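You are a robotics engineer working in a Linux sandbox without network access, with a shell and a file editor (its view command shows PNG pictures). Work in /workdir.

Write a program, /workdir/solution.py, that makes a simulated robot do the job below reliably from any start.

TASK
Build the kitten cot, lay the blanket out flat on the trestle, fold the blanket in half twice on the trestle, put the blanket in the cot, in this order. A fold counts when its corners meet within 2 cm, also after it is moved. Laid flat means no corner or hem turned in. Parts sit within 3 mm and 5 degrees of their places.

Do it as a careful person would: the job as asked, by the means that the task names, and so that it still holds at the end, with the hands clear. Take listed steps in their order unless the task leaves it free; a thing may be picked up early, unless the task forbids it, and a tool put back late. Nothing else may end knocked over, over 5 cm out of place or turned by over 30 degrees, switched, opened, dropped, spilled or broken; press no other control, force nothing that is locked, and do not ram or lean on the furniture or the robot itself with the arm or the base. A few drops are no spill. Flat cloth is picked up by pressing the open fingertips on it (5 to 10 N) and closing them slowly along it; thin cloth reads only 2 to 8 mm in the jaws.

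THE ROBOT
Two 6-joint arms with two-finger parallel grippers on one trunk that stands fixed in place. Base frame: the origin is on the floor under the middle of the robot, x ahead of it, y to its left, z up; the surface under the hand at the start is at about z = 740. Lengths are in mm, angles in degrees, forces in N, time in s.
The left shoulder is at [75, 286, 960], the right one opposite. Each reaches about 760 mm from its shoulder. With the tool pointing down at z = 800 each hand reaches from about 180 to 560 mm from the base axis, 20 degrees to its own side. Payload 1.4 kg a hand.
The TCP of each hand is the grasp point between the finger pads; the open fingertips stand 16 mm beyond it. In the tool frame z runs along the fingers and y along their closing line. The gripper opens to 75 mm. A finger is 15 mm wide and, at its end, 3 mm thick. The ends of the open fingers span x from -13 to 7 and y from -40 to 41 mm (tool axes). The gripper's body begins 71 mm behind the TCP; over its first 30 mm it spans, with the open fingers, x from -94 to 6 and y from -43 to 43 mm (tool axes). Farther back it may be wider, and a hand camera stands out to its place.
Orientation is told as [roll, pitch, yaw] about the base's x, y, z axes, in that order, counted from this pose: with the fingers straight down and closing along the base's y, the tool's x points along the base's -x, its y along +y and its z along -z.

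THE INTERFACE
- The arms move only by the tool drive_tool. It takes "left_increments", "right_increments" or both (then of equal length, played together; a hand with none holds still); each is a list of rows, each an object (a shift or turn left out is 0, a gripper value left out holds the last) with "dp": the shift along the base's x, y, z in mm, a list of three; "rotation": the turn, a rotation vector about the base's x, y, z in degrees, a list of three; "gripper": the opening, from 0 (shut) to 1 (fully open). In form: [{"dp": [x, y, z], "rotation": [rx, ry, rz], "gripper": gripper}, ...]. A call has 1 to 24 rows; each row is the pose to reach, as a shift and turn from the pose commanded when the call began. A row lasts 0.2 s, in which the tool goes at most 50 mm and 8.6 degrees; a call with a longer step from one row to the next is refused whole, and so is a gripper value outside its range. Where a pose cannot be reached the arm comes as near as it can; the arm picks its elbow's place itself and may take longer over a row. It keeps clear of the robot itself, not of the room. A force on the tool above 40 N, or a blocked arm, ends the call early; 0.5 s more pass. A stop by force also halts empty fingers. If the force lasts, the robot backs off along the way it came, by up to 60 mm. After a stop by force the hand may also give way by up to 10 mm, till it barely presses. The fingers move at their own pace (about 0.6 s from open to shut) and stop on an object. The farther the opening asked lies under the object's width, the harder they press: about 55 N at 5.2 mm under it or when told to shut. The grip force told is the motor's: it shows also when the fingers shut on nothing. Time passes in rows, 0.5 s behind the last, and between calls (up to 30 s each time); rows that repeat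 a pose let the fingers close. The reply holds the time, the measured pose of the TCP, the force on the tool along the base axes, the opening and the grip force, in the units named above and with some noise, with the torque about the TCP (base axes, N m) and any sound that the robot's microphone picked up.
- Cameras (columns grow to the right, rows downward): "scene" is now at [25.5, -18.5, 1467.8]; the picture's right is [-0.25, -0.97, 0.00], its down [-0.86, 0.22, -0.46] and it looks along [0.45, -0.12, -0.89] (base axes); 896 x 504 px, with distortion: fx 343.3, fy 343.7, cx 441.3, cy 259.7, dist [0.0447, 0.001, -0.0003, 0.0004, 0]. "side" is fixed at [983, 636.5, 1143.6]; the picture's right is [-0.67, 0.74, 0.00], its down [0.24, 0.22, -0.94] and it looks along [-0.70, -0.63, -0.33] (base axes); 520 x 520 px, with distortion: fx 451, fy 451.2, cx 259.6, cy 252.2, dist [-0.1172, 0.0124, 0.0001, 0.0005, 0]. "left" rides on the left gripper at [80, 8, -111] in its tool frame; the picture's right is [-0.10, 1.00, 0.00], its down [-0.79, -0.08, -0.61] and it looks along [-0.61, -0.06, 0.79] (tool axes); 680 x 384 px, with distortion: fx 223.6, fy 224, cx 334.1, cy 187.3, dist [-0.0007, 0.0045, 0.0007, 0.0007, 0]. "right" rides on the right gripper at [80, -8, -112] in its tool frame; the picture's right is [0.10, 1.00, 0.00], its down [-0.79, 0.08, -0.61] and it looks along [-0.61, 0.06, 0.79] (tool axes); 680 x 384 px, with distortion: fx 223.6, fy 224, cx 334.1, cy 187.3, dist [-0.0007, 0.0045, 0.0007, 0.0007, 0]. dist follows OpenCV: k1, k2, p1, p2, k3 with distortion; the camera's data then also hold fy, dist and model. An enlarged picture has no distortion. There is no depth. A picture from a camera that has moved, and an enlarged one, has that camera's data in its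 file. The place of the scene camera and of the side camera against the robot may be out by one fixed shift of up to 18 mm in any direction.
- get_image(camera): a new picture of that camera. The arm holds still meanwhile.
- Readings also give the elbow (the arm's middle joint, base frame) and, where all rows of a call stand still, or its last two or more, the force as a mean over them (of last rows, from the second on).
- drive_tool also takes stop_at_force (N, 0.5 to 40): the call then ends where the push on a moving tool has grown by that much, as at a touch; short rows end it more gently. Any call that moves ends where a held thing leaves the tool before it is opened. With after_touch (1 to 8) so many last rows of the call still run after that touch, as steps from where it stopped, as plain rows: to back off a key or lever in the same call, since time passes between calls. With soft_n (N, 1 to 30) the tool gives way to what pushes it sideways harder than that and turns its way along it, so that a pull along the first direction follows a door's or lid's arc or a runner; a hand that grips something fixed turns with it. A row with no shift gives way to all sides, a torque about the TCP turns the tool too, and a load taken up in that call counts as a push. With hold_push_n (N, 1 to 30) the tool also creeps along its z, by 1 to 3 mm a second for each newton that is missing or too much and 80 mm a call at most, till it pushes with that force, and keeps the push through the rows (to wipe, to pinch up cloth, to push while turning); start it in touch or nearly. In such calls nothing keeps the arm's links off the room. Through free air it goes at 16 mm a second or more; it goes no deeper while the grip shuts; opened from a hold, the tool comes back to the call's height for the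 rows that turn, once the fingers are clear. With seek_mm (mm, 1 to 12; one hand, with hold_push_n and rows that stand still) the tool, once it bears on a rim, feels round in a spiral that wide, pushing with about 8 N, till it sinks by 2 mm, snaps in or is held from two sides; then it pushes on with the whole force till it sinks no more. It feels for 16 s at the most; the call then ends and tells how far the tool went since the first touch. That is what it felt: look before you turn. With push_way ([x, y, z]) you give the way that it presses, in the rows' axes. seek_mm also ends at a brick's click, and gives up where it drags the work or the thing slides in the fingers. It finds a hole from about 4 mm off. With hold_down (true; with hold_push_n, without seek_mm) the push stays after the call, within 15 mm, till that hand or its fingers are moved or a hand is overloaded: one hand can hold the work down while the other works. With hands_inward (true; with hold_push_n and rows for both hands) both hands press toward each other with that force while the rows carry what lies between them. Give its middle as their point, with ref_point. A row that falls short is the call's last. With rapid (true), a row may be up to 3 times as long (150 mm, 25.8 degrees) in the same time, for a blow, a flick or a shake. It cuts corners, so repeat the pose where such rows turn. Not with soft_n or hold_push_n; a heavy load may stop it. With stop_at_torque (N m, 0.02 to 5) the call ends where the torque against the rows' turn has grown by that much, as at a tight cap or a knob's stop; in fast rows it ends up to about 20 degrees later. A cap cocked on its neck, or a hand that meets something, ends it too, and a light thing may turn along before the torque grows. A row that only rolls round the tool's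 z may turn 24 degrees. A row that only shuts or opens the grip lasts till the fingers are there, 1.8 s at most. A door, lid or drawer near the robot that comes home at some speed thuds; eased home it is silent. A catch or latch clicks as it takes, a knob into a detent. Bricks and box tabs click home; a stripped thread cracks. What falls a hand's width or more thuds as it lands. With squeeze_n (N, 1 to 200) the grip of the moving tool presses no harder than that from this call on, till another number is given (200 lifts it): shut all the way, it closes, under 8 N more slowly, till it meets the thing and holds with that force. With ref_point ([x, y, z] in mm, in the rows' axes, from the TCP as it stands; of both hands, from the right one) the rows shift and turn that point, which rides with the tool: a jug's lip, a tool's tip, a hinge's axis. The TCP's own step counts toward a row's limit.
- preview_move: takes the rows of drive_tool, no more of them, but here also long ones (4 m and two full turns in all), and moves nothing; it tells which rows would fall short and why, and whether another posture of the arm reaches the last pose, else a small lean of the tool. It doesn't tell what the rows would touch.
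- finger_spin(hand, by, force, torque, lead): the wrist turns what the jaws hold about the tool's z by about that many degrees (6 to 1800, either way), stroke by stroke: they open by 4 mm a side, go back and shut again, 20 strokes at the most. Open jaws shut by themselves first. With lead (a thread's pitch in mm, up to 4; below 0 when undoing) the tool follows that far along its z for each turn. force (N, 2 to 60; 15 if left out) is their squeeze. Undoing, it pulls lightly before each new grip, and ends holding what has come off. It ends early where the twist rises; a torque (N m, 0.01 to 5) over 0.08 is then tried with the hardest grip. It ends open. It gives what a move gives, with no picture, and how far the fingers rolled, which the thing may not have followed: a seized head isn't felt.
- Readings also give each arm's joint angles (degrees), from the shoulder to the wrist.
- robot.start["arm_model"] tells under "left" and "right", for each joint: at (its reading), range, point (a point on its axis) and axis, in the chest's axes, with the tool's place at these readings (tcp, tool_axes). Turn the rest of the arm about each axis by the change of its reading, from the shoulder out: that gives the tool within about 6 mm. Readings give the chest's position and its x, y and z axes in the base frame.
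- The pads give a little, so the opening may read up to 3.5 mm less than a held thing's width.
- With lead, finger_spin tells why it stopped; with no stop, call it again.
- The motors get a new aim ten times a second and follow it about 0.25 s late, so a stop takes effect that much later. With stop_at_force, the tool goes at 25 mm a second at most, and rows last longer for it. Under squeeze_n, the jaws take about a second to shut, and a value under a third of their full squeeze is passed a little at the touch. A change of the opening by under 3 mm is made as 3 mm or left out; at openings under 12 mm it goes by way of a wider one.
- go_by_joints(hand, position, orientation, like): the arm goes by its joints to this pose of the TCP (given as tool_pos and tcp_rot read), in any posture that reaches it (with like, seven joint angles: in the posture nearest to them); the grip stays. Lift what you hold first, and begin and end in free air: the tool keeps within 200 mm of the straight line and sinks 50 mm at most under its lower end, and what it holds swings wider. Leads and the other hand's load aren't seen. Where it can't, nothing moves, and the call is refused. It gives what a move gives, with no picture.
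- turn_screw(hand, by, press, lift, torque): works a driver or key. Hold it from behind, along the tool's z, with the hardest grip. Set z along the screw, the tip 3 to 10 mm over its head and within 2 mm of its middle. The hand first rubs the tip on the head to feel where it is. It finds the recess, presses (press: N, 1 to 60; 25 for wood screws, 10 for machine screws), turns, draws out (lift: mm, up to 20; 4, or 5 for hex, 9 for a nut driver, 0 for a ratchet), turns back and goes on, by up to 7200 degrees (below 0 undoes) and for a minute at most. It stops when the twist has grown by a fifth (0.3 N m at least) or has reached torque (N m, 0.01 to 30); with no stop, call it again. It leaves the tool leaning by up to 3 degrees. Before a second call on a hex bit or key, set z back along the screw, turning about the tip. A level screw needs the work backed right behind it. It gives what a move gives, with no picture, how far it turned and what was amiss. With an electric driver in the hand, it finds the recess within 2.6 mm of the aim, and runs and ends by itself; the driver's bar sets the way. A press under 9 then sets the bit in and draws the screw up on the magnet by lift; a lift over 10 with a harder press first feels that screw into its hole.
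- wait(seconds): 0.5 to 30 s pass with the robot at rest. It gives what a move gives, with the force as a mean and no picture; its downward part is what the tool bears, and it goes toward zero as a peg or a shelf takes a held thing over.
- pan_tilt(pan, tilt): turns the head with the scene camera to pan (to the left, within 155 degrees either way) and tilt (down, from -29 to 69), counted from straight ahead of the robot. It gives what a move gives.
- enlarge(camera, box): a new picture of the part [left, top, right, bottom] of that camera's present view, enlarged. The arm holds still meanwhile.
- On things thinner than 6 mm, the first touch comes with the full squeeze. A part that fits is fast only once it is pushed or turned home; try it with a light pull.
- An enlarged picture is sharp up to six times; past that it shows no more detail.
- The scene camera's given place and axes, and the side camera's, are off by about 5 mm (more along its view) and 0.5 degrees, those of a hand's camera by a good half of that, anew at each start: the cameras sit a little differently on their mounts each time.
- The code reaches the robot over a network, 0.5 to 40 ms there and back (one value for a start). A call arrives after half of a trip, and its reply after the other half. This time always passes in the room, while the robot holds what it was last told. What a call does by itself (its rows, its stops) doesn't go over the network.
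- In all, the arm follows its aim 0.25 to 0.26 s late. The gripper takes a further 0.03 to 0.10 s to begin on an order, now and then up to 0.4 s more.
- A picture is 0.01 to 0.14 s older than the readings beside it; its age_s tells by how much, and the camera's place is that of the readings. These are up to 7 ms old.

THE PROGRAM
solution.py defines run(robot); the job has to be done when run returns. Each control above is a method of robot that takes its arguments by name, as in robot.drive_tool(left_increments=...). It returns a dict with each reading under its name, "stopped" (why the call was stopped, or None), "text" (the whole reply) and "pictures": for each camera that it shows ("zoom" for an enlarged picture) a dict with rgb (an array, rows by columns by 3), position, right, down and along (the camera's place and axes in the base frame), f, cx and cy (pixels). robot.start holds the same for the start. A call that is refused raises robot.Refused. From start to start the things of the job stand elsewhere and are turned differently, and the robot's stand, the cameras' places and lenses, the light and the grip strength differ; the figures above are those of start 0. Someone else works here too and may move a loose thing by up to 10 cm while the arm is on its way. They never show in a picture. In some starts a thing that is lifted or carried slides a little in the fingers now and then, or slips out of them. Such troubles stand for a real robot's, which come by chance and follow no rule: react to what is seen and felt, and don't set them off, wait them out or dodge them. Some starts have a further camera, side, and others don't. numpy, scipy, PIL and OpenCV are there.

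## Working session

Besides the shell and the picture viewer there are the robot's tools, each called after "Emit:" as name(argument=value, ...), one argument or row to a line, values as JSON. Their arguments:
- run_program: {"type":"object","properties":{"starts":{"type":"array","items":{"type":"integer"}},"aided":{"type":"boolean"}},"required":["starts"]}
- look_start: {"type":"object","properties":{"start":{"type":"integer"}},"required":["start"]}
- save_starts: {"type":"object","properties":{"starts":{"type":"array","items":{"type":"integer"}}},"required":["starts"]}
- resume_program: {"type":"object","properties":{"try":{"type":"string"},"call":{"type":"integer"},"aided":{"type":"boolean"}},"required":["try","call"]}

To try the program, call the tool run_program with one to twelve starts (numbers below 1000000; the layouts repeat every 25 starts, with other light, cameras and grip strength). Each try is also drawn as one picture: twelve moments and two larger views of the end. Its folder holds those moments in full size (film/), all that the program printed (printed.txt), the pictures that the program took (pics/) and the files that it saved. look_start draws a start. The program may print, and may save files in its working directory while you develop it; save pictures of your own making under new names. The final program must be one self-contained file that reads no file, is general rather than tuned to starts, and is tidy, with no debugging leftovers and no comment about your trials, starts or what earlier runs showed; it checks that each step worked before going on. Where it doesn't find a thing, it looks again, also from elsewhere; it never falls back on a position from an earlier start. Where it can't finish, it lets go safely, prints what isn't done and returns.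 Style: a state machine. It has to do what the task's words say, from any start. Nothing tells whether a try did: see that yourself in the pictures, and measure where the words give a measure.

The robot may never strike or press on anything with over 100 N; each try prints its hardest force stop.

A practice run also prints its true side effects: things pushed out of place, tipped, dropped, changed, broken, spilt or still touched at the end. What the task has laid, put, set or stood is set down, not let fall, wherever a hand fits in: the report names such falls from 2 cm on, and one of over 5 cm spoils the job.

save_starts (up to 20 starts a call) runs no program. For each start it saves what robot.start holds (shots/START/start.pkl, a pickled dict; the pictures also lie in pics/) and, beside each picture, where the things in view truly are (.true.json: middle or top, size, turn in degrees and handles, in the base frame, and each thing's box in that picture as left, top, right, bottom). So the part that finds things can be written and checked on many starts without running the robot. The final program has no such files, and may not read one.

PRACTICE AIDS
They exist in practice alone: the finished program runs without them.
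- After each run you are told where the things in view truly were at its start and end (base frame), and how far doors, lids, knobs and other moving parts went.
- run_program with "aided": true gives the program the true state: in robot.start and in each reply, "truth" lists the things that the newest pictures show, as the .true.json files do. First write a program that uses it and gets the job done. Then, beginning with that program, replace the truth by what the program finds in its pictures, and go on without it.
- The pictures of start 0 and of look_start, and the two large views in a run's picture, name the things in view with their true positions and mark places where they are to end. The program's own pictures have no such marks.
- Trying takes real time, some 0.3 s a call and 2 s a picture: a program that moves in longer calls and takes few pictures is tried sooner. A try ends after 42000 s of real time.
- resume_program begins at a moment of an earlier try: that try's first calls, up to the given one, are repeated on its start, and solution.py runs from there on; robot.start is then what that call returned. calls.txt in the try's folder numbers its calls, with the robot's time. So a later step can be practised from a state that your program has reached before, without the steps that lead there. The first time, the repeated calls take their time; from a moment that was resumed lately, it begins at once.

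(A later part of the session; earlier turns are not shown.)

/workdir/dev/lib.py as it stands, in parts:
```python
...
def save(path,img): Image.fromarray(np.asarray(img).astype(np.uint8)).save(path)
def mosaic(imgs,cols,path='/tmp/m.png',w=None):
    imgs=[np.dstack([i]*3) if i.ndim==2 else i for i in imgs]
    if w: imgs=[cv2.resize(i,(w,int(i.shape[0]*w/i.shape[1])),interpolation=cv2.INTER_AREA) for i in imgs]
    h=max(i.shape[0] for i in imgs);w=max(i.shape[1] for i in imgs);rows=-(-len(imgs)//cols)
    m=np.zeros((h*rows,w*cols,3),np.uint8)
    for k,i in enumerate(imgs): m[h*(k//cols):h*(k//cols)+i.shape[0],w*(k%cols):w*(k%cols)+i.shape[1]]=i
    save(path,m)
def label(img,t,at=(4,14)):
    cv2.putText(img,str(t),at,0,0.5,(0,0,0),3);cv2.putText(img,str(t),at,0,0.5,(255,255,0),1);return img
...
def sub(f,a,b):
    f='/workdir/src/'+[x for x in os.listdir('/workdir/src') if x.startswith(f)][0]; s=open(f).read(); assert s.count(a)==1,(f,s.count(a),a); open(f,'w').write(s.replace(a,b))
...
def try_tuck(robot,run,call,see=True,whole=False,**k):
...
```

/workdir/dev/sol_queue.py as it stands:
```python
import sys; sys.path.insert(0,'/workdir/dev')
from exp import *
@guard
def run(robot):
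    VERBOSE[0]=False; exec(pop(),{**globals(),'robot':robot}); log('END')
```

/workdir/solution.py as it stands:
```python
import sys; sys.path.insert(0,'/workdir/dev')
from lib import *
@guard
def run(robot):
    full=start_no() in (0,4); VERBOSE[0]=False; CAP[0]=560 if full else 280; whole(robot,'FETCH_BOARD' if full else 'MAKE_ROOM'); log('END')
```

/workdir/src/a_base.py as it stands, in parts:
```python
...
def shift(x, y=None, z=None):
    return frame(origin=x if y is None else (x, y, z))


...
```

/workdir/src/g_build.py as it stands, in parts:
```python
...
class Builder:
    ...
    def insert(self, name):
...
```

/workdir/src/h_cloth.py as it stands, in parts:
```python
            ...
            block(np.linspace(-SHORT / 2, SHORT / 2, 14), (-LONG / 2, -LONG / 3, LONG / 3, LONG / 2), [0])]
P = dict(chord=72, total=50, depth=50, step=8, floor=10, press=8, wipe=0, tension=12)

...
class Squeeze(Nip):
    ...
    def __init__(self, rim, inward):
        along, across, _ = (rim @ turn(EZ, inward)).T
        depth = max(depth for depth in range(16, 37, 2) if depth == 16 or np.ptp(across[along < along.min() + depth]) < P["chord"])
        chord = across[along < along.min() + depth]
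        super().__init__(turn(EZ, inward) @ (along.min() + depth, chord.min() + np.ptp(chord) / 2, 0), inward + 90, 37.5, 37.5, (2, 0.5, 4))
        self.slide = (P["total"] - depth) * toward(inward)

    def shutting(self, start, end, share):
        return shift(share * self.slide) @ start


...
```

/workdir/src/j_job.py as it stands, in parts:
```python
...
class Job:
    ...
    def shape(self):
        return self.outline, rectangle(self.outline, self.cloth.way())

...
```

```bash
cd /workdir && for s in 2 4 12 15 16 19; do echo == $s; awk '/STATE FOLD_ONCE/{p=1} /STATE SPREAD/{p=0} /STATE DRAW/{p=0} /STATE TUCK/{p=1} p' runs/076_start$s/log.txt | grep -E "stage|^FOLD[12]|flap|pinched|eased|#|taken|over|laid" | sed -E 's/^\[[^]]*\] //; s/, +/,/g; s/ z \[[^]]*\]//g; s/d0.*jpg//; s/array//g; s/\[ +/[/g; s/ tip \[[^]]*\] hem/ hem/; s/None/-/g' | cut -c1-190 | awk '/^flap|^eased/{printf "%s ",$0; next} {print}'; done
```

```text
== 2
pinched [('l',2.9,([-12,7,44])),('r',2.9,([-8,-5,43]))] CORNER [[0,-2,20]] CORNER [[4,0,24]] 
flap left 17.47 hem [-,19,19]  flap right 25.81 hem [-,24,24]  eased [0.  2.9 0. ]  stage l tip [-17,-19,19] off [1,0,2] C [[1,7,3],[-9,-15,39]] r tip [-26,22,17] off [0,3,0] C [[5,13,3],[-18,15,42]] 
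FOLD1 [198 528 194 522] A [11,8,8] B [7,-7,5]
pinched [('l',6.1,([-1,-2,43])),('r',6.6,([0,-2,37]))] CORNER [[-4,-9,0],[-14,6,15]] CORNER [[75,93,5]] 
flap left 28.85 hem [19,18,17]  flap right 25.39 hem [-,-,-]  eased [24.6 -0.9 -0.2]  stage l tip [-30,-21,23] off [-2,-3,0] C [[5,0,3],[10,-5,6],[-28,-27,24],[-45,-14,35]] r tip [-26,46,24] off [-1,3,2] C [] 
FOLD2 [208 265 209 261] [5,-6,6] [5,2,12] [-17,-7,24] max 23
pinched [('l',9.0,([-10,-13,39])),('r',8.5,([-13,6,38]))] CORNER [[-140,129,27]] CORNER [[-3,22,14],[-8,9,28],[-8,30,27],[-31,37,-32]] 
taken [[0,0,6],[-30,-10,53],[-21,-12,66],[-36,3,67]] max 36 span 190.34 187.91 [9.0,8.5] 
over [[0,0,31],[-45,-193,247],[-38,-204,260],[-52,-190,268]] max 207 span 178.42 179.90 [8.1,8.4] 
laid [[0,0,31],[103,-196,61],[105,-204,77],[90,-188,77]] max 229 span 178.87 180.61 [7.9,8.4] 
== 4
pinched [('l',2.4,([-10,7,43])),('r',2.4,([-12,-6,44]))] CORNER [[2,-7,14]] CORNER [[-12,-11,22]] 
flap left 21.77 hem [-,-,-]  flap right 14.11 hem [-,-,-]  eased [0.3  6.5 -0.1]  stage l tip [-22,-23,17] off [0,-2,0] C [[-9,10,5],[-15,-17,35]] r tip [-15,21,17] off [-1,0,0] C [[1,13,7],[-13,19,43]] 
FOLD1 [195 531 198 511] A [19,12,7] B [11,4,8]
pinched [('l',3.2,([-1,-1,40])),('r',6.2,([1,0,40]))] CORNER [[9,-5,4],[4,13,10]] CORNER [[78,82,4]] 
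flap left 29.47 hem [18,16,17]  flap right 19.40 hem [-,-,-]  pinched [('l',2.4,([-10,10,41])),('r',3.8,([-13,-5,42]))] CORNER [[4,-8,17]] CORNER [[-13,-8,19]] 
flap left 19.89 hem [-,19,18]  flap right 22.61 hem [-,-,-]  eased [0. 0. 0.]  stage l tip [-22,-20,14] off [-2,-2,-3] C [[1,10,3],[-18,-11,34]] r tip [-23,18,15] off [-1,0,-2] C [[2,12,3],[-29,15,37]] 
FOLD1 [197 522 193 524] A [7,4,8] B [4,-12,10]
pinched [('l',6.5,([-4,0,38])),('r',3.0,([0,-2,36]))] CORNER [[10,5,0],[0,15,20]] CORNER [[88,75,2]] 
flap left 29.34 hem [27,31,33]  flap right 32.19 hem [-,-,-]  eased [16.4 -0.9  0. ]  stage l tip [-30,-22,20] off [-1,-4,-3] C [[10,-10,3],[11,-21,11],[-34,-24,21],[-51,-3,27]] r tip [-34,37,24] off [-2,3,1] C [] 
FOLD2 [206 262 207 258] [2,-11,9] [-6,10,16] [-16,-3,31] max 21
pinched [('l',7.3,([-13,-6,39])),('r',10.0,([-12,7,39]))] CORNER [[-156,149,30]] CORNER [[12,28,11],[10,34,7],[4,33,16],[8,21,30]] 
taken [[0,0,47],[-6,3,51],[3,5,56],[-8,11,70]] max 13 span 194.64 187.41 [7.3,10.0] 
over [[0,0,243],[-7,1,249],[4,2,254],[-3,3,271]] max 11 span 178.25 179.34 [7.0,9.7] 
laid [[0,0,55],[-8,2,58],[1,5,66],[-11,10,79]] max 14 span 174.77 180.05 [7.0,9.5] 
== 12
pinched [('l',2.9,([-11,8,43])),('r',4.9,([-11,-3,42]))] CORNER [[10,-3,9]] CORNER [[-4,-15,1]] 
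flap left 23.27 hem [-,25,25]  flap right 23.99 hem [-,-,-]  eased [-0.   9.3  0. ]  stage l tip [-24,-24,18] off [0,-1,1] C [[1,11,4],[-11,-24,31]] r tip [-25,24,15] off [-1,1,-2] C [[2,12,3],[-28,22,16]] 
FOLD1 [198 530 198 515] A [17,13,16] B [8,2,19]
pinched [('l',5.3,([-2,1,42])),('r',5.7,([-2,-2,39]))] CORNER [[-2,0,7],[-10,22,17]] CORNER [[87,97,10]] 
flap left 28.62 hem [21,19,18]  flap right 23.39 hem [-,-,-]  eased [16.5  0.3 -0.1]  stage l tip [-29,-19,23] off [-1,-1,0] C [[4,-17,3],[8,-11,15],[-53,-2,29],[-29,-18,37]] r tip [-22,39,24] off [0,4,1] C [] 
FOLD2 [216 272 209 250] [6,4,10] [4,26,13] [-8,5,21] max 26
pinched [('l',8.9,([-14,-10,39])),('r',8.0,([-13,5,38]))] CORNER [[-160,129,-6]] CORNER [[1,11,-5],[2,22,11],[0,26,5],[0,11,29]] 
taken [[0,0,33],[7,-8,50],[12,-9,44],[1,1,68]] max 15 span 196.57 188.61 [8.9,8.0] 
over [[0,0,253],[11,-12,265],[14,-11,259],[8,-8,288]] max 17 span 177.66 180.03 [7.8,7.6] 
laid [[0,0,34],[10,-12,62],[14,-12,57],[0,-2,80]] max 18 span 179.39 180.74 [7.8,7.4] 
== 15
pinched [('l',5.4,([-10,9,42])),('r',2.9,([-14,-2,46]))] CORNER [[9,-4,9]] CORNER [[-2,-14,20]] 
flap left 22.71 hem [-,18,17]  flap right 28.31 hem [-,-,23]  eased [0.1 1.2 0. ]  stage l tip [-22,-19,17] off [1,-1,0] C [[2,11,4],[-16,-19,26]] r tip [-28,20,18] off [0,1,1] C [[5,9,6],[-25,19,42]] 
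FOLD1 [198 531 200 523] A [19,-4,10] B [6,-8,8]
pinched [('l',4.2,([0,0,39])),('r',0.0,([-3,0,40]))] CORNER [[-3,8,5],[-5,19,7]] CORNER [[99,99,4]] 
pinched [('l',6.5,([-3,0,38])),('r',0.0,([-2,-2,37]))] CORNER [[-7,7,13],[-12,18,22]] CORNER [[94,96,14]] 
== 16
pinched [('l',2.5,([-11,9,43])),('r',2.8,([-14,-1,43]))] CORNER [[6,0,8]] CORNER [[-16,-1,-12]] 
flap left 21.82 hem [18,17,16]  flap right 35.43 hem [-,-,19]  eased [0.2 4.  0. ]  stage l tip [-24,-21,17] off [-2,-1,0] C [[4,12,3],[-18,-24,28]] r tip [-39,25,20] off [-3,5,3] C [[6,16,3],[-61,31,13]] 
FOLD1 [195 532 195 517] A [25,-1,10] B [21,-18,11]
   # 143 drive_tool 313.6 ['stopped in row 10 (right hand): the force on the tool passed its limit at 40 N (the readings are from after the stop); the commanded pose is now the measured one'
pinched [('l',6.7,([9,10,44])),('r',0.0,([-34,22,47]))] CORNER [[-6,7,-1],[-16,21,19]] CORNER [[134,117,-4]] 
   # 149 drive_tool 317.9 ['left hand out of reach,approached as far as the arm can: row 4 (row 4: the arm would meet the other arm; short by 3.0 mm and 0.0 degrees)']
   # 153 drive_tool 323.0 ['right hand out of reach,approached as far as the arm can: row 5 (row 5: the arm would meet the other arm; short by 7.0 mm and 0.0 degrees)']
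pinched [('l',3.9,([-2,3,42])),('r',2.9,([-2,-1,36]))] CORNER [[-5,2,2],[-11,12,13]] CORNER [[89,105,8]] 
flap left 28.91 hem [19,19,20]  flap right 28.61 hem [-,-,-]  eased [3.1 -0.1  0. ]  stage l tip [-34,-18,24] off [-5,0,1] C [[6,-3,3],[19,-19,11],[-36,-21,28],[-49,-11,38]] r tip [-32,25,27] off [-4,3,4] C [] 
FOLD2 [220 277 212 258] [13,-17,7] [10,6,11] [-18,4,22] max 37
pinched [('l',8.2,([-16,-8,38])),('r',6.4,([-14,11,38]))] CORNER [[-145,131,4]] CORNER [[-3,1,4],[0,9,5],[0,17,-7],[-4,28,-35]] 
pinched [('l',8.8,([-14,-9,40])),('r',8.7,([-15,11,38]))] CORNER [[-149,124,-1],[-144,130,-3]] CORNER [[0,25,-1],[-5,29,0],[0,26,-23],[2,38,2]] 
taken [[0,0,15],[0,1,37],[8,-10,41],[7,2,39]] max 13 span 176.56 171.82 [8.8,8.7] 
over [[0,0,75],[6,-209,251],[14,-220,250],[12,-208,254]] max 220 span 163.48 163.40 [8.2,7.7] 
laid [[0,0,31],[180,-209,44],[188,-219,50],[185,-207,49]] max 288 span 163.36 164.19 [8.2,7.6] 
== 19
pinched [('l',2.9,([-8,6,44])),('r',3.6,([-11,-8,41]))] CORNER [[6,-5,19]] CORNER [[-1,-1,1]] 
flap left 19.84 hem [20,19,18]  flap right 22.17 hem [-,25,24]  eased [-0.2  3.   0. ]  stage l tip [-18,-20,16] off [2,-1,-1] C [[3,9,3],[-11,-23,38]] r tip [-24,21,14] off [-2,2,-3] C [[3,11,3],[-16,29,18]] 
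FOLD1 [199 525 191 519] A [15,14,8] B [5,1,20]
   # 85 drive_tool 179.1 ['stopped in row 8 (right hand): the force on the tool passed its limit at 40 N (the readings are from after the stop); the commanded pose is now the measured one']
pinched [('l',3.9,([6,15,42])),('r',5.7,([-25,18,48]))] CORNER [[1,-3,8],[0,12,8]] CORNER [[110,99,2]] 
flap left 23.70 hem [24,25,23]  flap right 19.40 hem [-,-,-]  eased [25.8  1.1 -0.3]  stage l tip [-25,-20,22] off [-1,-2,-1] C [[5,-18,3],[8,-16,20],[-34,-15,28],[-20,-23,34]] r tip [-19,46,25] off [-1,2,2] C [] 
FOLD2 [225 262 209 257] [6,3,10] [-1,32,18] [-5,9,20] max 32
pinched [('l',8.7,([-17,-16,38])),('r',6.5,([-15,7,37]))] CORNER [[-160,99,-15]] CORNER [[12,12,-13],[0,21,-8],[2,18,16],[-18,17,-14]] 
pinched [('l',8.8,([-15,-10,40])),('r',10.7,([-17,8,38]))] CORNER [[-141,122,-19]] CORNER [[2,20,-17],[7,31,7],[0,28,17],[-9,35,-12]] 
taken [[0,0,21],[5,-11,46],[19,-1,26],[7,-4,56]] max 19 span 170.44 162.63 [8.8,10.7] 
over [[0,0,232],[7,-20,248],[19,-2,230],[11,-17,259]] max 21 span 152.89 154.61 [8.5,10.5] 
laid [[0,0,31],[12,-3,54],[28,19,37],[14,3,64]] max 33 span 153.73 155.44 [8.5,10.5] 
```

```bash
cd /workdir && python3 - <<'E'
import sys; sys.path.insert(0,'/workdir/dev')
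from lib import *
ims=[]
for s in (4,12,19):
    d=f'runs/076_start{s}'; z=sorted(glob.glob(d+'/d*_zoom.jpg')); b=sorted(glob.glob(d+'/d*_blanket.jpg')); l=sorted(glob.glob(d+'/d*_laid.jpg'))
    for f in (z[-3],l[-1],b[-2],z[-2],b[-1]):
        i=np.array(Image.open(f)); h,w=i.shape[:2]; i=i[:,(w-h)//2:(w+h)//2]; ims.append(label(cv2.resize(i,(340,340)),f[14:-4]))
mosaic(ims,5)
E
```

```text
(no output)
```

View /tmp/m.png

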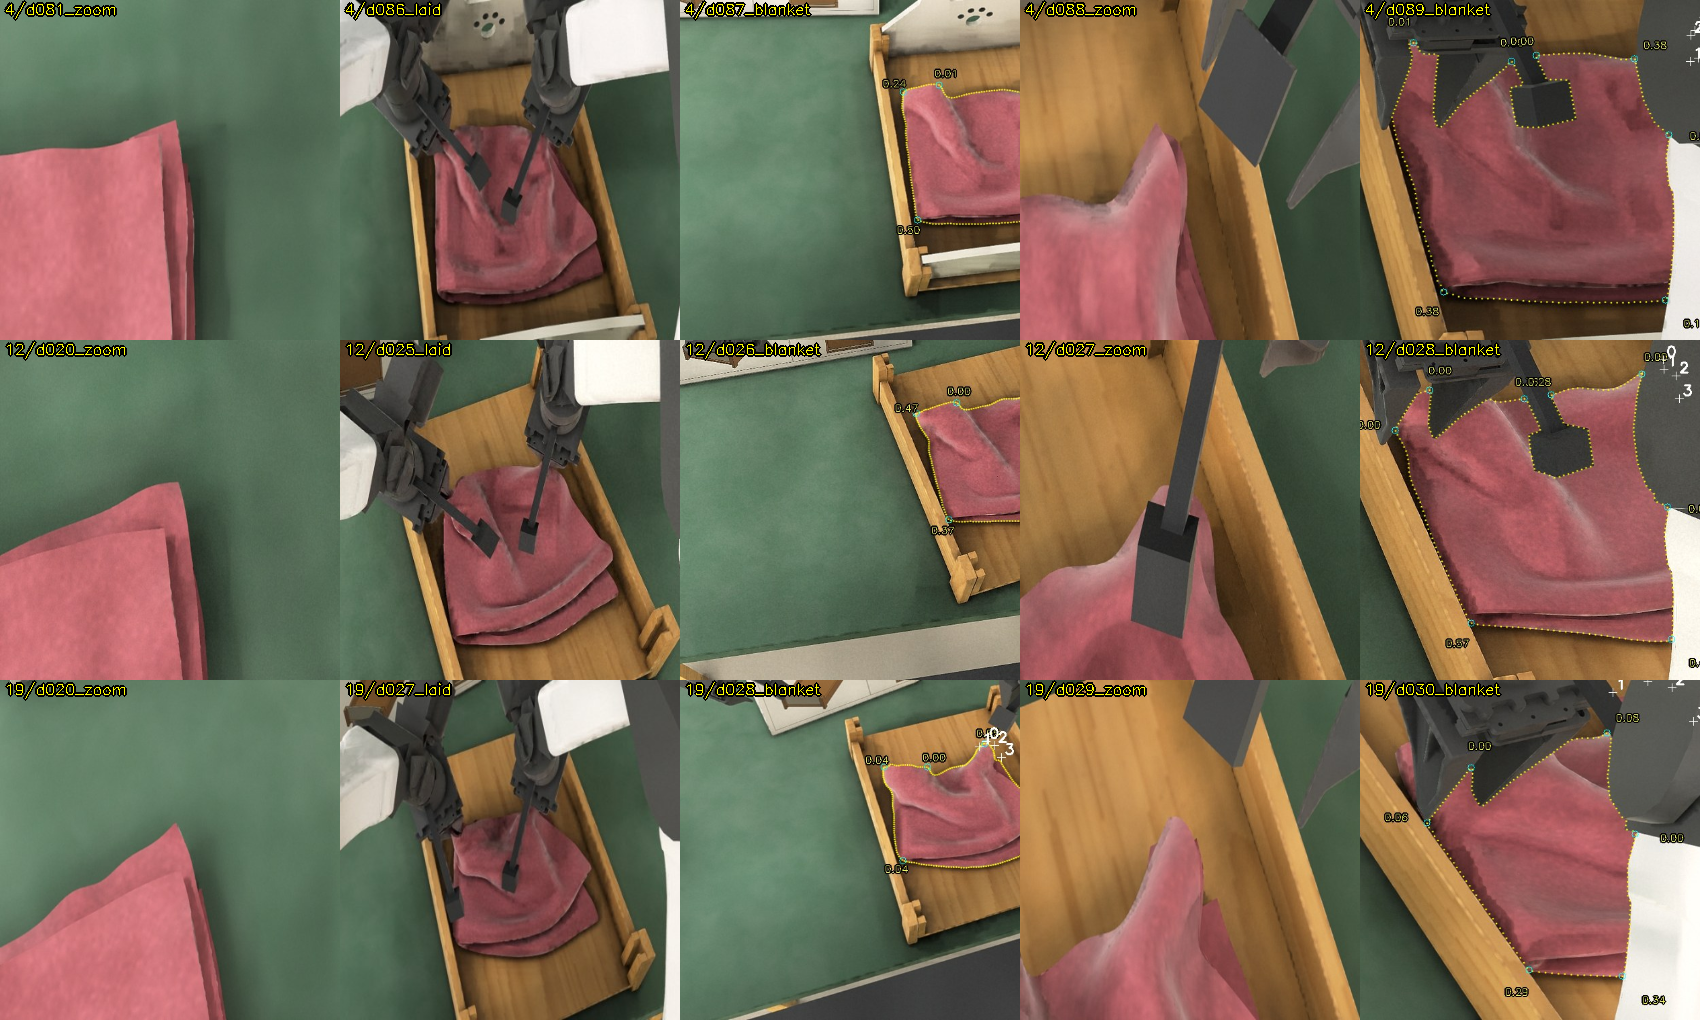

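```bash
cd /workdir && cat dev/exp.py | head -20; grep -B1 "STATE TUCK_IN" runs/076_start{2,12}/log.txt | grep checkpoint; grep -A3 "STATE TUCK_IN" runs/076_start{2,12,4,16,19}/log.txt | grep pressed | cut -c1-220; cp dev/sol_queue.py solution.py; N=$(grep -B1 "STATE TUCK_IN" runs/076_start2/log.txt | grep -o "checkpoint [0-9]*" | cut -d' ' -f2); echo "try_tuck(robot,'076',$N)" > dev/queue.txt; cat dev/queue.txt
```

```text
from lib import *
import lib
def rel(c,tag):
    SPY[0].get_image(camera='scene') if tag[0]=='!' else None
    C=np.array(SPY[0].T['blanket']['own_corners'],float)[c.ids][[1,0,3,2]]
    log(tag,(C-at_height(C[0],740)).astype(int).tolist(),'max',int(max(norm((a-b)[:2]) for a in C for b in C)),C[0],SPY[0].T['blanket']['lies_open'])
def try_crease(robot,run,call,hands={'left':1,'right':-1},inset=30,depth=55,before=70,step=18,splay=0,see=False,cot=False,drag=30,low=28,edge=1,turn_by=90,last=15,taut=8,**k):
    j,st=again(robot,run,call); P.update(k); c=j.cloth; rig=c.rig; R=j.corners(); ims=[]
    if edge<0: R=np.roll(R,2,0)
    mid=R[2:].mean(0); way=heading(R[:2].mean(0)-mid); L=norm(R[:2].mean(0)-mid); half=norm(R[2]-R[3])/2-inset
    src=frame(turn(EZ,way),mid); hang=L-depth+20
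    if see: PEEK[:]=[see,[]]
    nips={h:Nip(apply(src,(depth,s*half,0)),way-s*splay,before,0,(2,0.5,4),step) for h,s in hands.items()}
    dst=c.scene.cot@frame(turn(EZ,90),(0,-135,COT_FLOOR)) if cot else frame(turn(EZ,way+turn_by),R.mean(0))@shift(-L/2,0,0)
    def row(F,course,**o): return {h:[Station(apply(F,(run,s*(half+taut),up)),heading(F[:3,0])-splay*s*np.clip(1.3-up/100,0,1),last*(up<120),(0.4,0.2,0.3),opening=20,margin=4,sway=-25*s*np.clip(up/100-0.3,0,1),**o) for run,up in course] for h,s in hands.items()}
    def shot(at): ims.append(np.concatenate([side_view(at,230,200,(460,400)),cv2.resize(u8(rig.close_up(at+block((-190,190),(-190,190),[0]),0)),(460,400),interpolation=cv2.INTER_AREA)]))
    try:
        rel(c,'!before')
        lift=row(src,[(depth+20,110),(L*0.6,hang-20),(L*0.7,hang+50)])
        course=[(L+drag,hang+50+90*cot),(L+drag,hang+15)]+[(L+drag-r,u) for r,u in (trailing(hang,s*hang,0.3) for s in (0.05,0.2,0.4,0.6,0.75))]+[(depth,low)]
runs/076_start2/log.txt-checkpoint 145
runs/076_start12/log.txt-checkpoint 121
runs/076_start2/log.txt-[147 t=302.9 r=1168] pressed [(array([-0.3,  1. , -0.3]), array([-0.1, -0.1, -1. ])), (array([-0.6,  0.7,  3.2]), array([ 0.4, -0.4, -0.9]))] 
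runs/076_start12/log.txt-[123 t=239.5 r=864] pressed [(array([0.5, 0.9, 0.7]), array([-0.1, -0.1, -1. ])), (array([-3.6, -1.7, -2.5]), array([ 0.4, -0.3, -0.9]))] 
runs/076_start4/log.txt-[491 t=790.1 r=2240] pressed [(array([0.9, 0.5, 0.4]), array([-0.1, -0.1, -1. ])), (array([-1.7,  1.9, -0.3]), array([ 0.3, -0.4, -0.9]))] 
runs/076_start16/log.txt-[195 t=407.7 r=1592] pressed [(array([ 0.1, -1.6,  2.3]), array([ 0.1,  0.1, -1. ])), (array([0.3, 1.9, 0.4]), array([ 0.5, -0.3, -0.8]))] 
runs/076_start16/log.txt-[206 t=430.7 r=1674] pressed [(array([-0.2,  0.4,  1.3]), array([-0. , -0.1, -1. ])), (array([-0.1,  0.3,  9. ]), array([ 0.4, -0.3, -0.9]))] 
runs/076_start19/log.txt-[133 t=258.5 r=849] pressed [(array([-0.3,  0.8,  1.7]), array([ 0.,  0., -1.])), (array([-0.6,  1. ,  3.4]), array([ 0.1, -0. , -1. ]))] 
runs/076_start19/log.txt-[145 t=283.6 r=952] pressed [(array([ 1.9, -0.2,  3. ]), array([-0. , -0.1, -1. ])), (array([0.2, 1.1, 5.4]), array([ 0.5, -0.3, -0.8]))] 
try_tuck(robot,'076',145)
```

Emit:
resume_program(
  try="076_start2",
  call=145,
  aided=true,
)

```text
start 2: the program ran to its end; ended at 311 s after 18 calls; force stops 0; side effects: kb blanket is still touched; picture: runs/077_start2/film.png
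truly, at the start (base frame, mm): headboard middle [417.0, 280.0, 820.0], turned 17.0 degrees; footboard middle [431.0, 232.0, 781.0], turned 17.0 degrees; blanket middle [506.0, -104.0, 765.0], its own corners [[486.0, -22.0, 744.0], [596.0, -6.0, 753.0], [450.0, -110.0, 793.0], [344.0, -177.0, 743.0]], 21% lying open; trestle top [630.0, -100.0, 740.0], turned -90.0 degrees; cot top [485.0, -520.0, 768.0], turned -90.0 degrees; board rack middle [424.0, 256.0, 753.0], turned 17.0 degrees
truly, at the end (base frame, mm): headboard middle [423.0, 423.0, 820.0], turned 1.0 degrees; footboard middle [423.0, 373.0, 781.0], turned 1.0 degrees; blanket middle [428.0, 69.0, 767.0], its own corners [[516.0, -46.0, 813.0], [500.0, -33.0, 814.0], [534.0, -35.0, 745.0], [506.0, -45.0, 803.0]], 22% lying open; trestle top [630.0, -100.0, 740.0], turned -90.0 degrees; cot top [464.0, -246.0, 768.0], turned -91.0 degrees; kitten cot middle [464.0, -246.0, 782.0], turned -91.0 degrees; board rack middle [423.0, 398.0, 753.0], turned 1.0 degrees; cot leaflet middle [838.0, 120.0, 873.0], turned -78.0 degrees
```

```bash
cd /workdir && cat > dev/last.sh <<'E'
# usage: last.sh N pattern : logs of the N newest runs
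for d in $(ls -dt /workdir/runs/*/ | head -$1 | tac); do echo "== $(basename $d) $(grep BEGIN $d/log.txt | cut -d' ' -f7-)"; grep -E "$2|EXC|TROUBLE|   #" $d/log.txt | grep -v BEGIN | sed -E 's/^\[[^]]*\] //; s/, +/,/g; s/d0.*jpg//; s/array//g; s/\[ +/[/g' | cut -c1-200; done
E
bash dev/last.sh 1 "pressed|closing|pinched"; python3 -c "
from PIL import Image; import glob,os
d=max(glob.glob('runs/*/'),key=os.path.getmtime); Image.open(glob.glob(d+'*scoop.jpg')[0]).save('/tmp/m.png')"
```

```text
== 077_start2 2027 try_tuck(robot,'076',145)
pressed 74.80 tips [[38,-1,6],[-37,-2,5]] C [[-5,29,3],[0,28,8],[-4,33,13],[-13,13,24]] 
closing 54.40 tips [[33,-2,6],[-22,-3,4]] C [[-9,27,3],[0,26,13],[-3,31,20],[-9,11,31]] 
closing 36.30 tips [[26,-4,6],[-11,-4,4]] C [[-11,23,7],[5,23,20],[4,29,25],[-4,8,32]] 
   # 156 drive_tool 306.7 ['stopped in row 2 (right hand): the held thing left the tool; the commanded pose is now the measured one']
pinched [('l',8.8,([-6,-12,43])),('r',8.5,([-8,0,46]))] CORNER [[-146,133,30]] CORNER [[-5,22,16],[-9,9,27],[-11,29,26],[-31,34,-41]] 
EXC SystemError('halt') [('run',5),('<module>',1),('try_tuck',253),('tuck_in',179),('tuck_in',193),('stop',251)]
```

View /tmp/m.png

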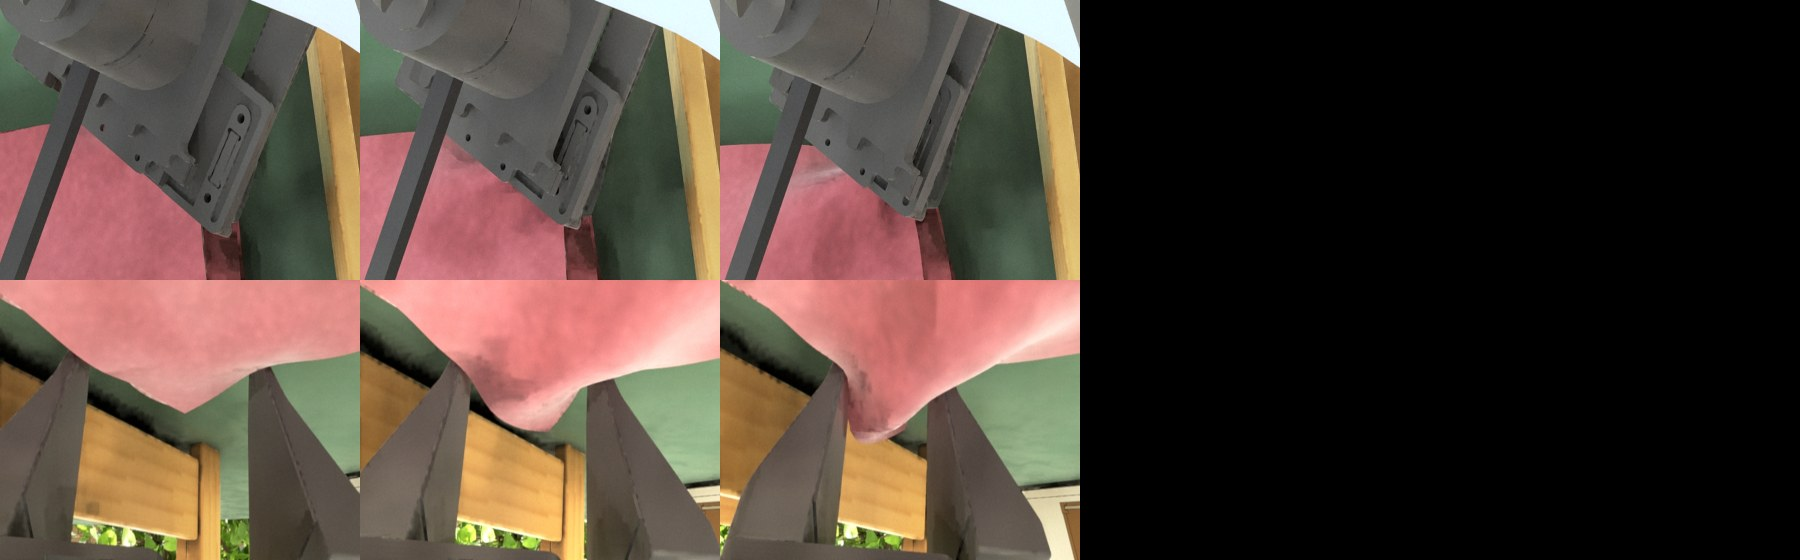

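```bash
cd /workdir && python3 - <<'E'
import sys; sys.path.insert(0,'/workdir/dev')
from lib import *
sub('h','return shift(share * self.slide) @ start','return shift(min(P["early"] * share, 1) * self.slide) @ start')
sub('h','37.5, 37.5, (2, 0.5, 4))','37.5, 37.5, (2, P["upright"], 12))')
sub('h','P = dict(','P = dict(early=1, upright=0.5, ')
E
cat > dev/queue.txt <<'E'
try_tuck(robot,'076',145,False,press=16)
try_tuck(robot,'076',145,False,chord=58)
try_tuck(robot,'076',145,False,total=62)
try_tuck(robot,'076',145,False,upright=3)
try_tuck(robot,'076',145,False,early=3)
E
```

```text
(no output)
```

Emit:
resume_program(
  try="076_start2",
  call=145,
  aided=true,
)

```text
start 2: the program ran to its end; ended at 308 s after 7 calls; force stops 0; side effects: kb blanket is still touched; picture: runs/078_start2/film.png
truly, at the start (base frame, mm): headboard middle [417.0, 280.0, 820.0], turned 17.0 degrees; footboard middle [431.0, 232.0, 781.0], turned 17.0 degrees; blanket middle [506.0, -104.0, 765.0], its own corners [[486.0, -22.0, 744.0], [596.0, -6.0, 753.0], [450.0, -110.0, 793.0], [344.0, -177.0, 743.0]], 21% lying open; trestle top [630.0, -100.0, 740.0], turned -90.0 degrees; cot top [485.0, -520.0, 768.0], turned -90.0 degrees; board rack middle [424.0, 256.0, 753.0], turned 17.0 degrees
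truly, at the end (base frame, mm): headboard middle [423.0, 423.0, 820.0], turned 1.0 degrees; footboard middle [423.0, 373.0, 781.0], turned 1.0 degrees; blanket middle [423.0, 71.0, 764.0], its own corners [[510.0, -41.0, 806.0], [494.0, -27.0, 806.0], [526.0, -29.0, 748.0], [507.0, -34.0, 787.0]], 21% lying open; cot top [464.0, -246.0, 768.0], turned -91.0 degrees; kitten cot middle [464.0, -246.0, 782.0], turned -91.0 degrees; board rack middle [423.0, 398.0, 753.0], turned 1.0 degrees; cot leaflet middle [838.0, 120.0, 873.0], turned -78.0 degrees
```

Emit:
resume_program(
  try="076_start2",
  call=145,
  aided=true,
)

```text
start 2: the program ran to its end; ended at 307 s after 6 calls; force stops 0; side effects: kb blanket is still touched; picture: runs/079_start2/film.png
truly, at the start (base frame, mm): headboard middle [417.0, 280.0, 820.0], turned 17.0 degrees; footboard middle [431.0, 232.0, 781.0], turned 17.0 degrees; blanket middle [506.0, -104.0, 765.0], its own corners [[486.0, -22.0, 744.0], [596.0, -6.0, 753.0], [450.0, -110.0, 793.0], [344.0, -177.0, 743.0]], 21% lying open; trestle top [630.0, -100.0, 740.0], turned -90.0 degrees; cot top [485.0, -520.0, 768.0], turned -90.0 degrees; board rack middle [424.0, 256.0, 753.0], turned 17.0 degrees
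truly, at the end (base frame, mm): headboard middle [423.0, 423.0, 820.0], turned 1.0 degrees; footboard middle [423.0, 373.0, 781.0], turned 1.0 degrees; blanket middle [415.0, 72.0, 764.0], its own corners [[509.0, -35.0, 805.0], [489.0, -19.0, 812.0], [501.0, -31.0, 791.0], [497.0, -37.0, 791.0]], 22% lying open; cot top [464.0, -246.0, 768.0], turned -91.0 degrees; kitten cot middle [464.0, -246.0, 782.0], turned -91.0 degrees; board rack middle [423.0, 398.0, 753.0], turned 1.0 degrees; cot leaflet middle [838.0, 120.0, 873.0], turned -78.0 degrees
```

Emit:
resume_program(
  try="076_start2",
  call=145,
  aided=true,
)

```text
start 2: the program ran to its end; ended at 307 s after 7 calls; force stops 0; side effects: kb blanket is still touched; picture: runs/080_start2/film.png
truly, at the start (base frame, mm): headboard middle [417.0, 280.0, 820.0], turned 17.0 degrees; footboard middle [431.0, 232.0, 781.0], turned 17.0 degrees; blanket middle [506.0, -104.0, 765.0], its own corners [[486.0, -22.0, 744.0], [596.0, -6.0, 753.0], [450.0, -110.0, 793.0], [344.0, -177.0, 743.0]], 21% lying open; trestle top [630.0, -100.0, 740.0], turned -90.0 degrees; cot top [485.0, -520.0, 768.0], turned -90.0 degrees; board rack middle [424.0, 256.0, 753.0], turned 17.0 degrees
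truly, at the end (base frame, mm): headboard middle [423.0, 423.0, 820.0], turned 1.0 degrees; footboard middle [423.0, 373.0, 781.0], turned 1.0 degrees; blanket middle [418.0, 72.0, 763.0], its own corners [[502.0, -34.0, 807.0], [488.0, -20.0, 806.0], [522.0, -27.0, 745.0], [498.0, -30.0, 789.0]], 21% lying open; cot top [464.0, -246.0, 768.0], turned -91.0 degrees; kitten cot middle [464.0, -246.0, 782.0], turned -91.0 degrees; board rack middle [423.0, 398.0, 753.0], turned 1.0 degrees; cot leaflet middle [838.0, 120.0, 873.0], turned -78.0 degrees
```

Emit:
resume_program(
  try="076_start2",
  call=145,
  aided=true,
)

```text
start 2: the program ran to its end; ended at 310 s after 8 calls; force stops 0; side effects: kb blanket is still touched; picture: runs/081_start2/film.png
truly, at the start (base frame, mm): headboard middle [417.0, 280.0, 820.0], turned 17.0 degrees; footboard middle [431.0, 232.0, 781.0], turned 17.0 degrees; blanket middle [506.0, -104.0, 765.0], its own corners [[486.0, -22.0, 744.0], [596.0, -6.0, 753.0], [450.0, -110.0, 793.0], [344.0, -177.0, 743.0]], 21% lying open; trestle top [630.0, -100.0, 740.0], turned -90.0 degrees; cot top [485.0, -520.0, 768.0], turned -90.0 degrees; board rack middle [424.0, 256.0, 753.0], turned 17.0 degrees
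truly, at the end (base frame, mm): headboard middle [423.0, 423.0, 820.0], turned 1.0 degrees; footboard middle [423.0, 373.0, 781.0], turned 1.0 degrees; blanket middle [421.0, 73.0, 763.0], its own corners [[512.0, -32.0, 809.0], [492.0, -22.0, 812.0], [528.0, -29.0, 745.0], [508.0, -29.0, 789.0]], 22% lying open; cot top [464.0, -246.0, 768.0], turned -91.0 degrees; kitten cot middle [464.0, -246.0, 782.0], turned -91.0 degrees; board rack middle [423.0, 398.0, 753.0], turned 1.0 degrees; cot leaflet middle [838.0, 120.0, 873.0], turned -78.0 degrees
```

Emit:
resume_program(
  try="076_start2",
  call=145,
  aided=true,
)

```text
start 2: the program ran to its end; ended at 308 s after 7 calls; force stops 0; side effects: kb blanket is still touched; picture: runs/082_start2/film.png
truly, at the start (base frame, mm): headboard middle [417.0, 280.0, 820.0], turned 17.0 degrees; footboard middle [431.0, 232.0, 781.0], turned 17.0 degrees; blanket middle [506.0, -104.0, 765.0], its own corners [[486.0, -22.0, 744.0], [596.0, -6.0, 753.0], [450.0, -110.0, 793.0], [344.0, -177.0, 743.0]], 21% lying open; trestle top [630.0, -100.0, 740.0], turned -90.0 degrees; cot top [485.0, -520.0, 768.0], turned -90.0 degrees; board rack middle [424.0, 256.0, 753.0], turned 17.0 degrees
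truly, at the end (base frame, mm): headboard middle [423.0, 423.0, 820.0], turned 1.0 degrees; footboard middle [423.0, 373.0, 781.0], turned 1.0 degrees; blanket middle [423.0, 71.0, 764.0], its own corners [[504.0, -44.0, 814.0], [494.0, -28.0, 810.0], [529.0, -27.0, 743.0], [501.0, -42.0, 790.0]], 22% lying open; trestle top [630.0, -100.0, 740.0], turned -90.0 degrees; cot top [464.0, -246.0, 768.0], turned -91.0 degrees; kitten cot middle [464.0, -246.0, 782.0], turned -91.0 degrees; board rack middle [423.0, 398.0, 753.0], turned 1.0 degrees; cot leaflet middle [838.0, 120.0, 873.0], turned -78.0 degrees
```

```bash
cd /workdir; bash dev/last.sh 5 "pressed|closing|pinched"
```

```text
== 078_start2 2027 try_tuck(robot,'076',145,False,press=16)
pressed [(([-0.9,1.4,-2.3]),([-0.1,-0.1,-1. ])),(([-2.7,1.9,0.9]),([0.4,-0.4,-0.9]))] 
pinched [('l',9.3,([-10,-12,40])),('r',7.9,([-14,7,39]))] CORNER [[-141,130,25]] CORNER [[-12,24,7],[-8,10,26],[-10,31,26],[-29,34,-31]] 
EXC SystemError('halt') [('run',5),('<module>',1),('try_tuck',253),('tuck_in',179),('tuck_in',193),('stop',251)]
== 079_start2 2027 try_tuck(robot,'076',145,False,chord=58)
pressed [(([-0.8,0.6,-2.9]),([0.,0.,-1.])),(([-2.3,0.4,-1.9]),([0.4,-0.4,-0.8]))] 
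pinched [('l',6.3,([-16,-15,39])),('r',8.8,([-17,13,40]))] CORNER [[-133,129,32]] CORNER [[-1,17,10],[-8,16,10],[-8,0,31],[-11,24,24]] 
EXC Trouble('the fingers got no good hold of the blanket') [('run',5),('<module>',1),('try_tuck',253),('tuck_in',179),('tuck_in',191),('take',133)]
== 080_start2 2027 try_tuck(robot,'076',145,False,total=62)
pressed [(([0.1,1.3,-0.4]),([-0.1,-0.1,-1. ])),(([-1.2,1.1,3.3]),([0.4,-0.4,-0.9]))] 
pinched [('l',8.8,([-19,-19,40])),('r',8.5,([-20,14,39]))] CORNER [[-133,118,25]] CORNER [[-8,24,9],[-8,10,26],[-8,29,27],[-27,39,-34]] 
EXC SystemError('halt') [('run',5),('<module>',1),('try_tuck',253),('tuck_in',179),('tuck_in',193),('stop',251)]
== 081_start2 2027 try_tuck(robot,'076',145,False,upright=3)
pressed [(([1.6,1.1,1.5]),([-0.,0.,-1.])),(([0. ,1.4,1.9]),([-0.,0.,-1.]))] 
pinched [('l',9.2,([-14,-11,39])),('r',8.2,([-12,8,38]))] CORNER [[-139,126,32]] CORNER [[-14,20,10],[-7,4,33],[-15,25,30],[-28,34,-33]] 
EXC SystemError('halt') [('run',5),('<module>',1),('try_tuck',253),('tuck_in',179),('tuck_in',193),('stop',251)]
== 082_start2 2027 try_tuck(robot,'076',145,False,early=3)
pressed [(([-0.7,1.2,-0.2]),([-0.1,-0.1,-1. ])),(([0.2,1.3,3.8]),([0.4,-0.4,-0.9]))] 
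pinched [('l',8.4,([-14,-10,39])),('r',8.5,([-14,6,40]))] CORNER [[-146,130,30]] CORNER [[-2,25,9],[-8,10,29],[-3,29,33],[-33,34,-37]] 
EXC SystemError('halt') [('run',5),('<module>',1),('try_tuck',253),('tuck_in',179),('tuck_in',193),('stop',251)]
```

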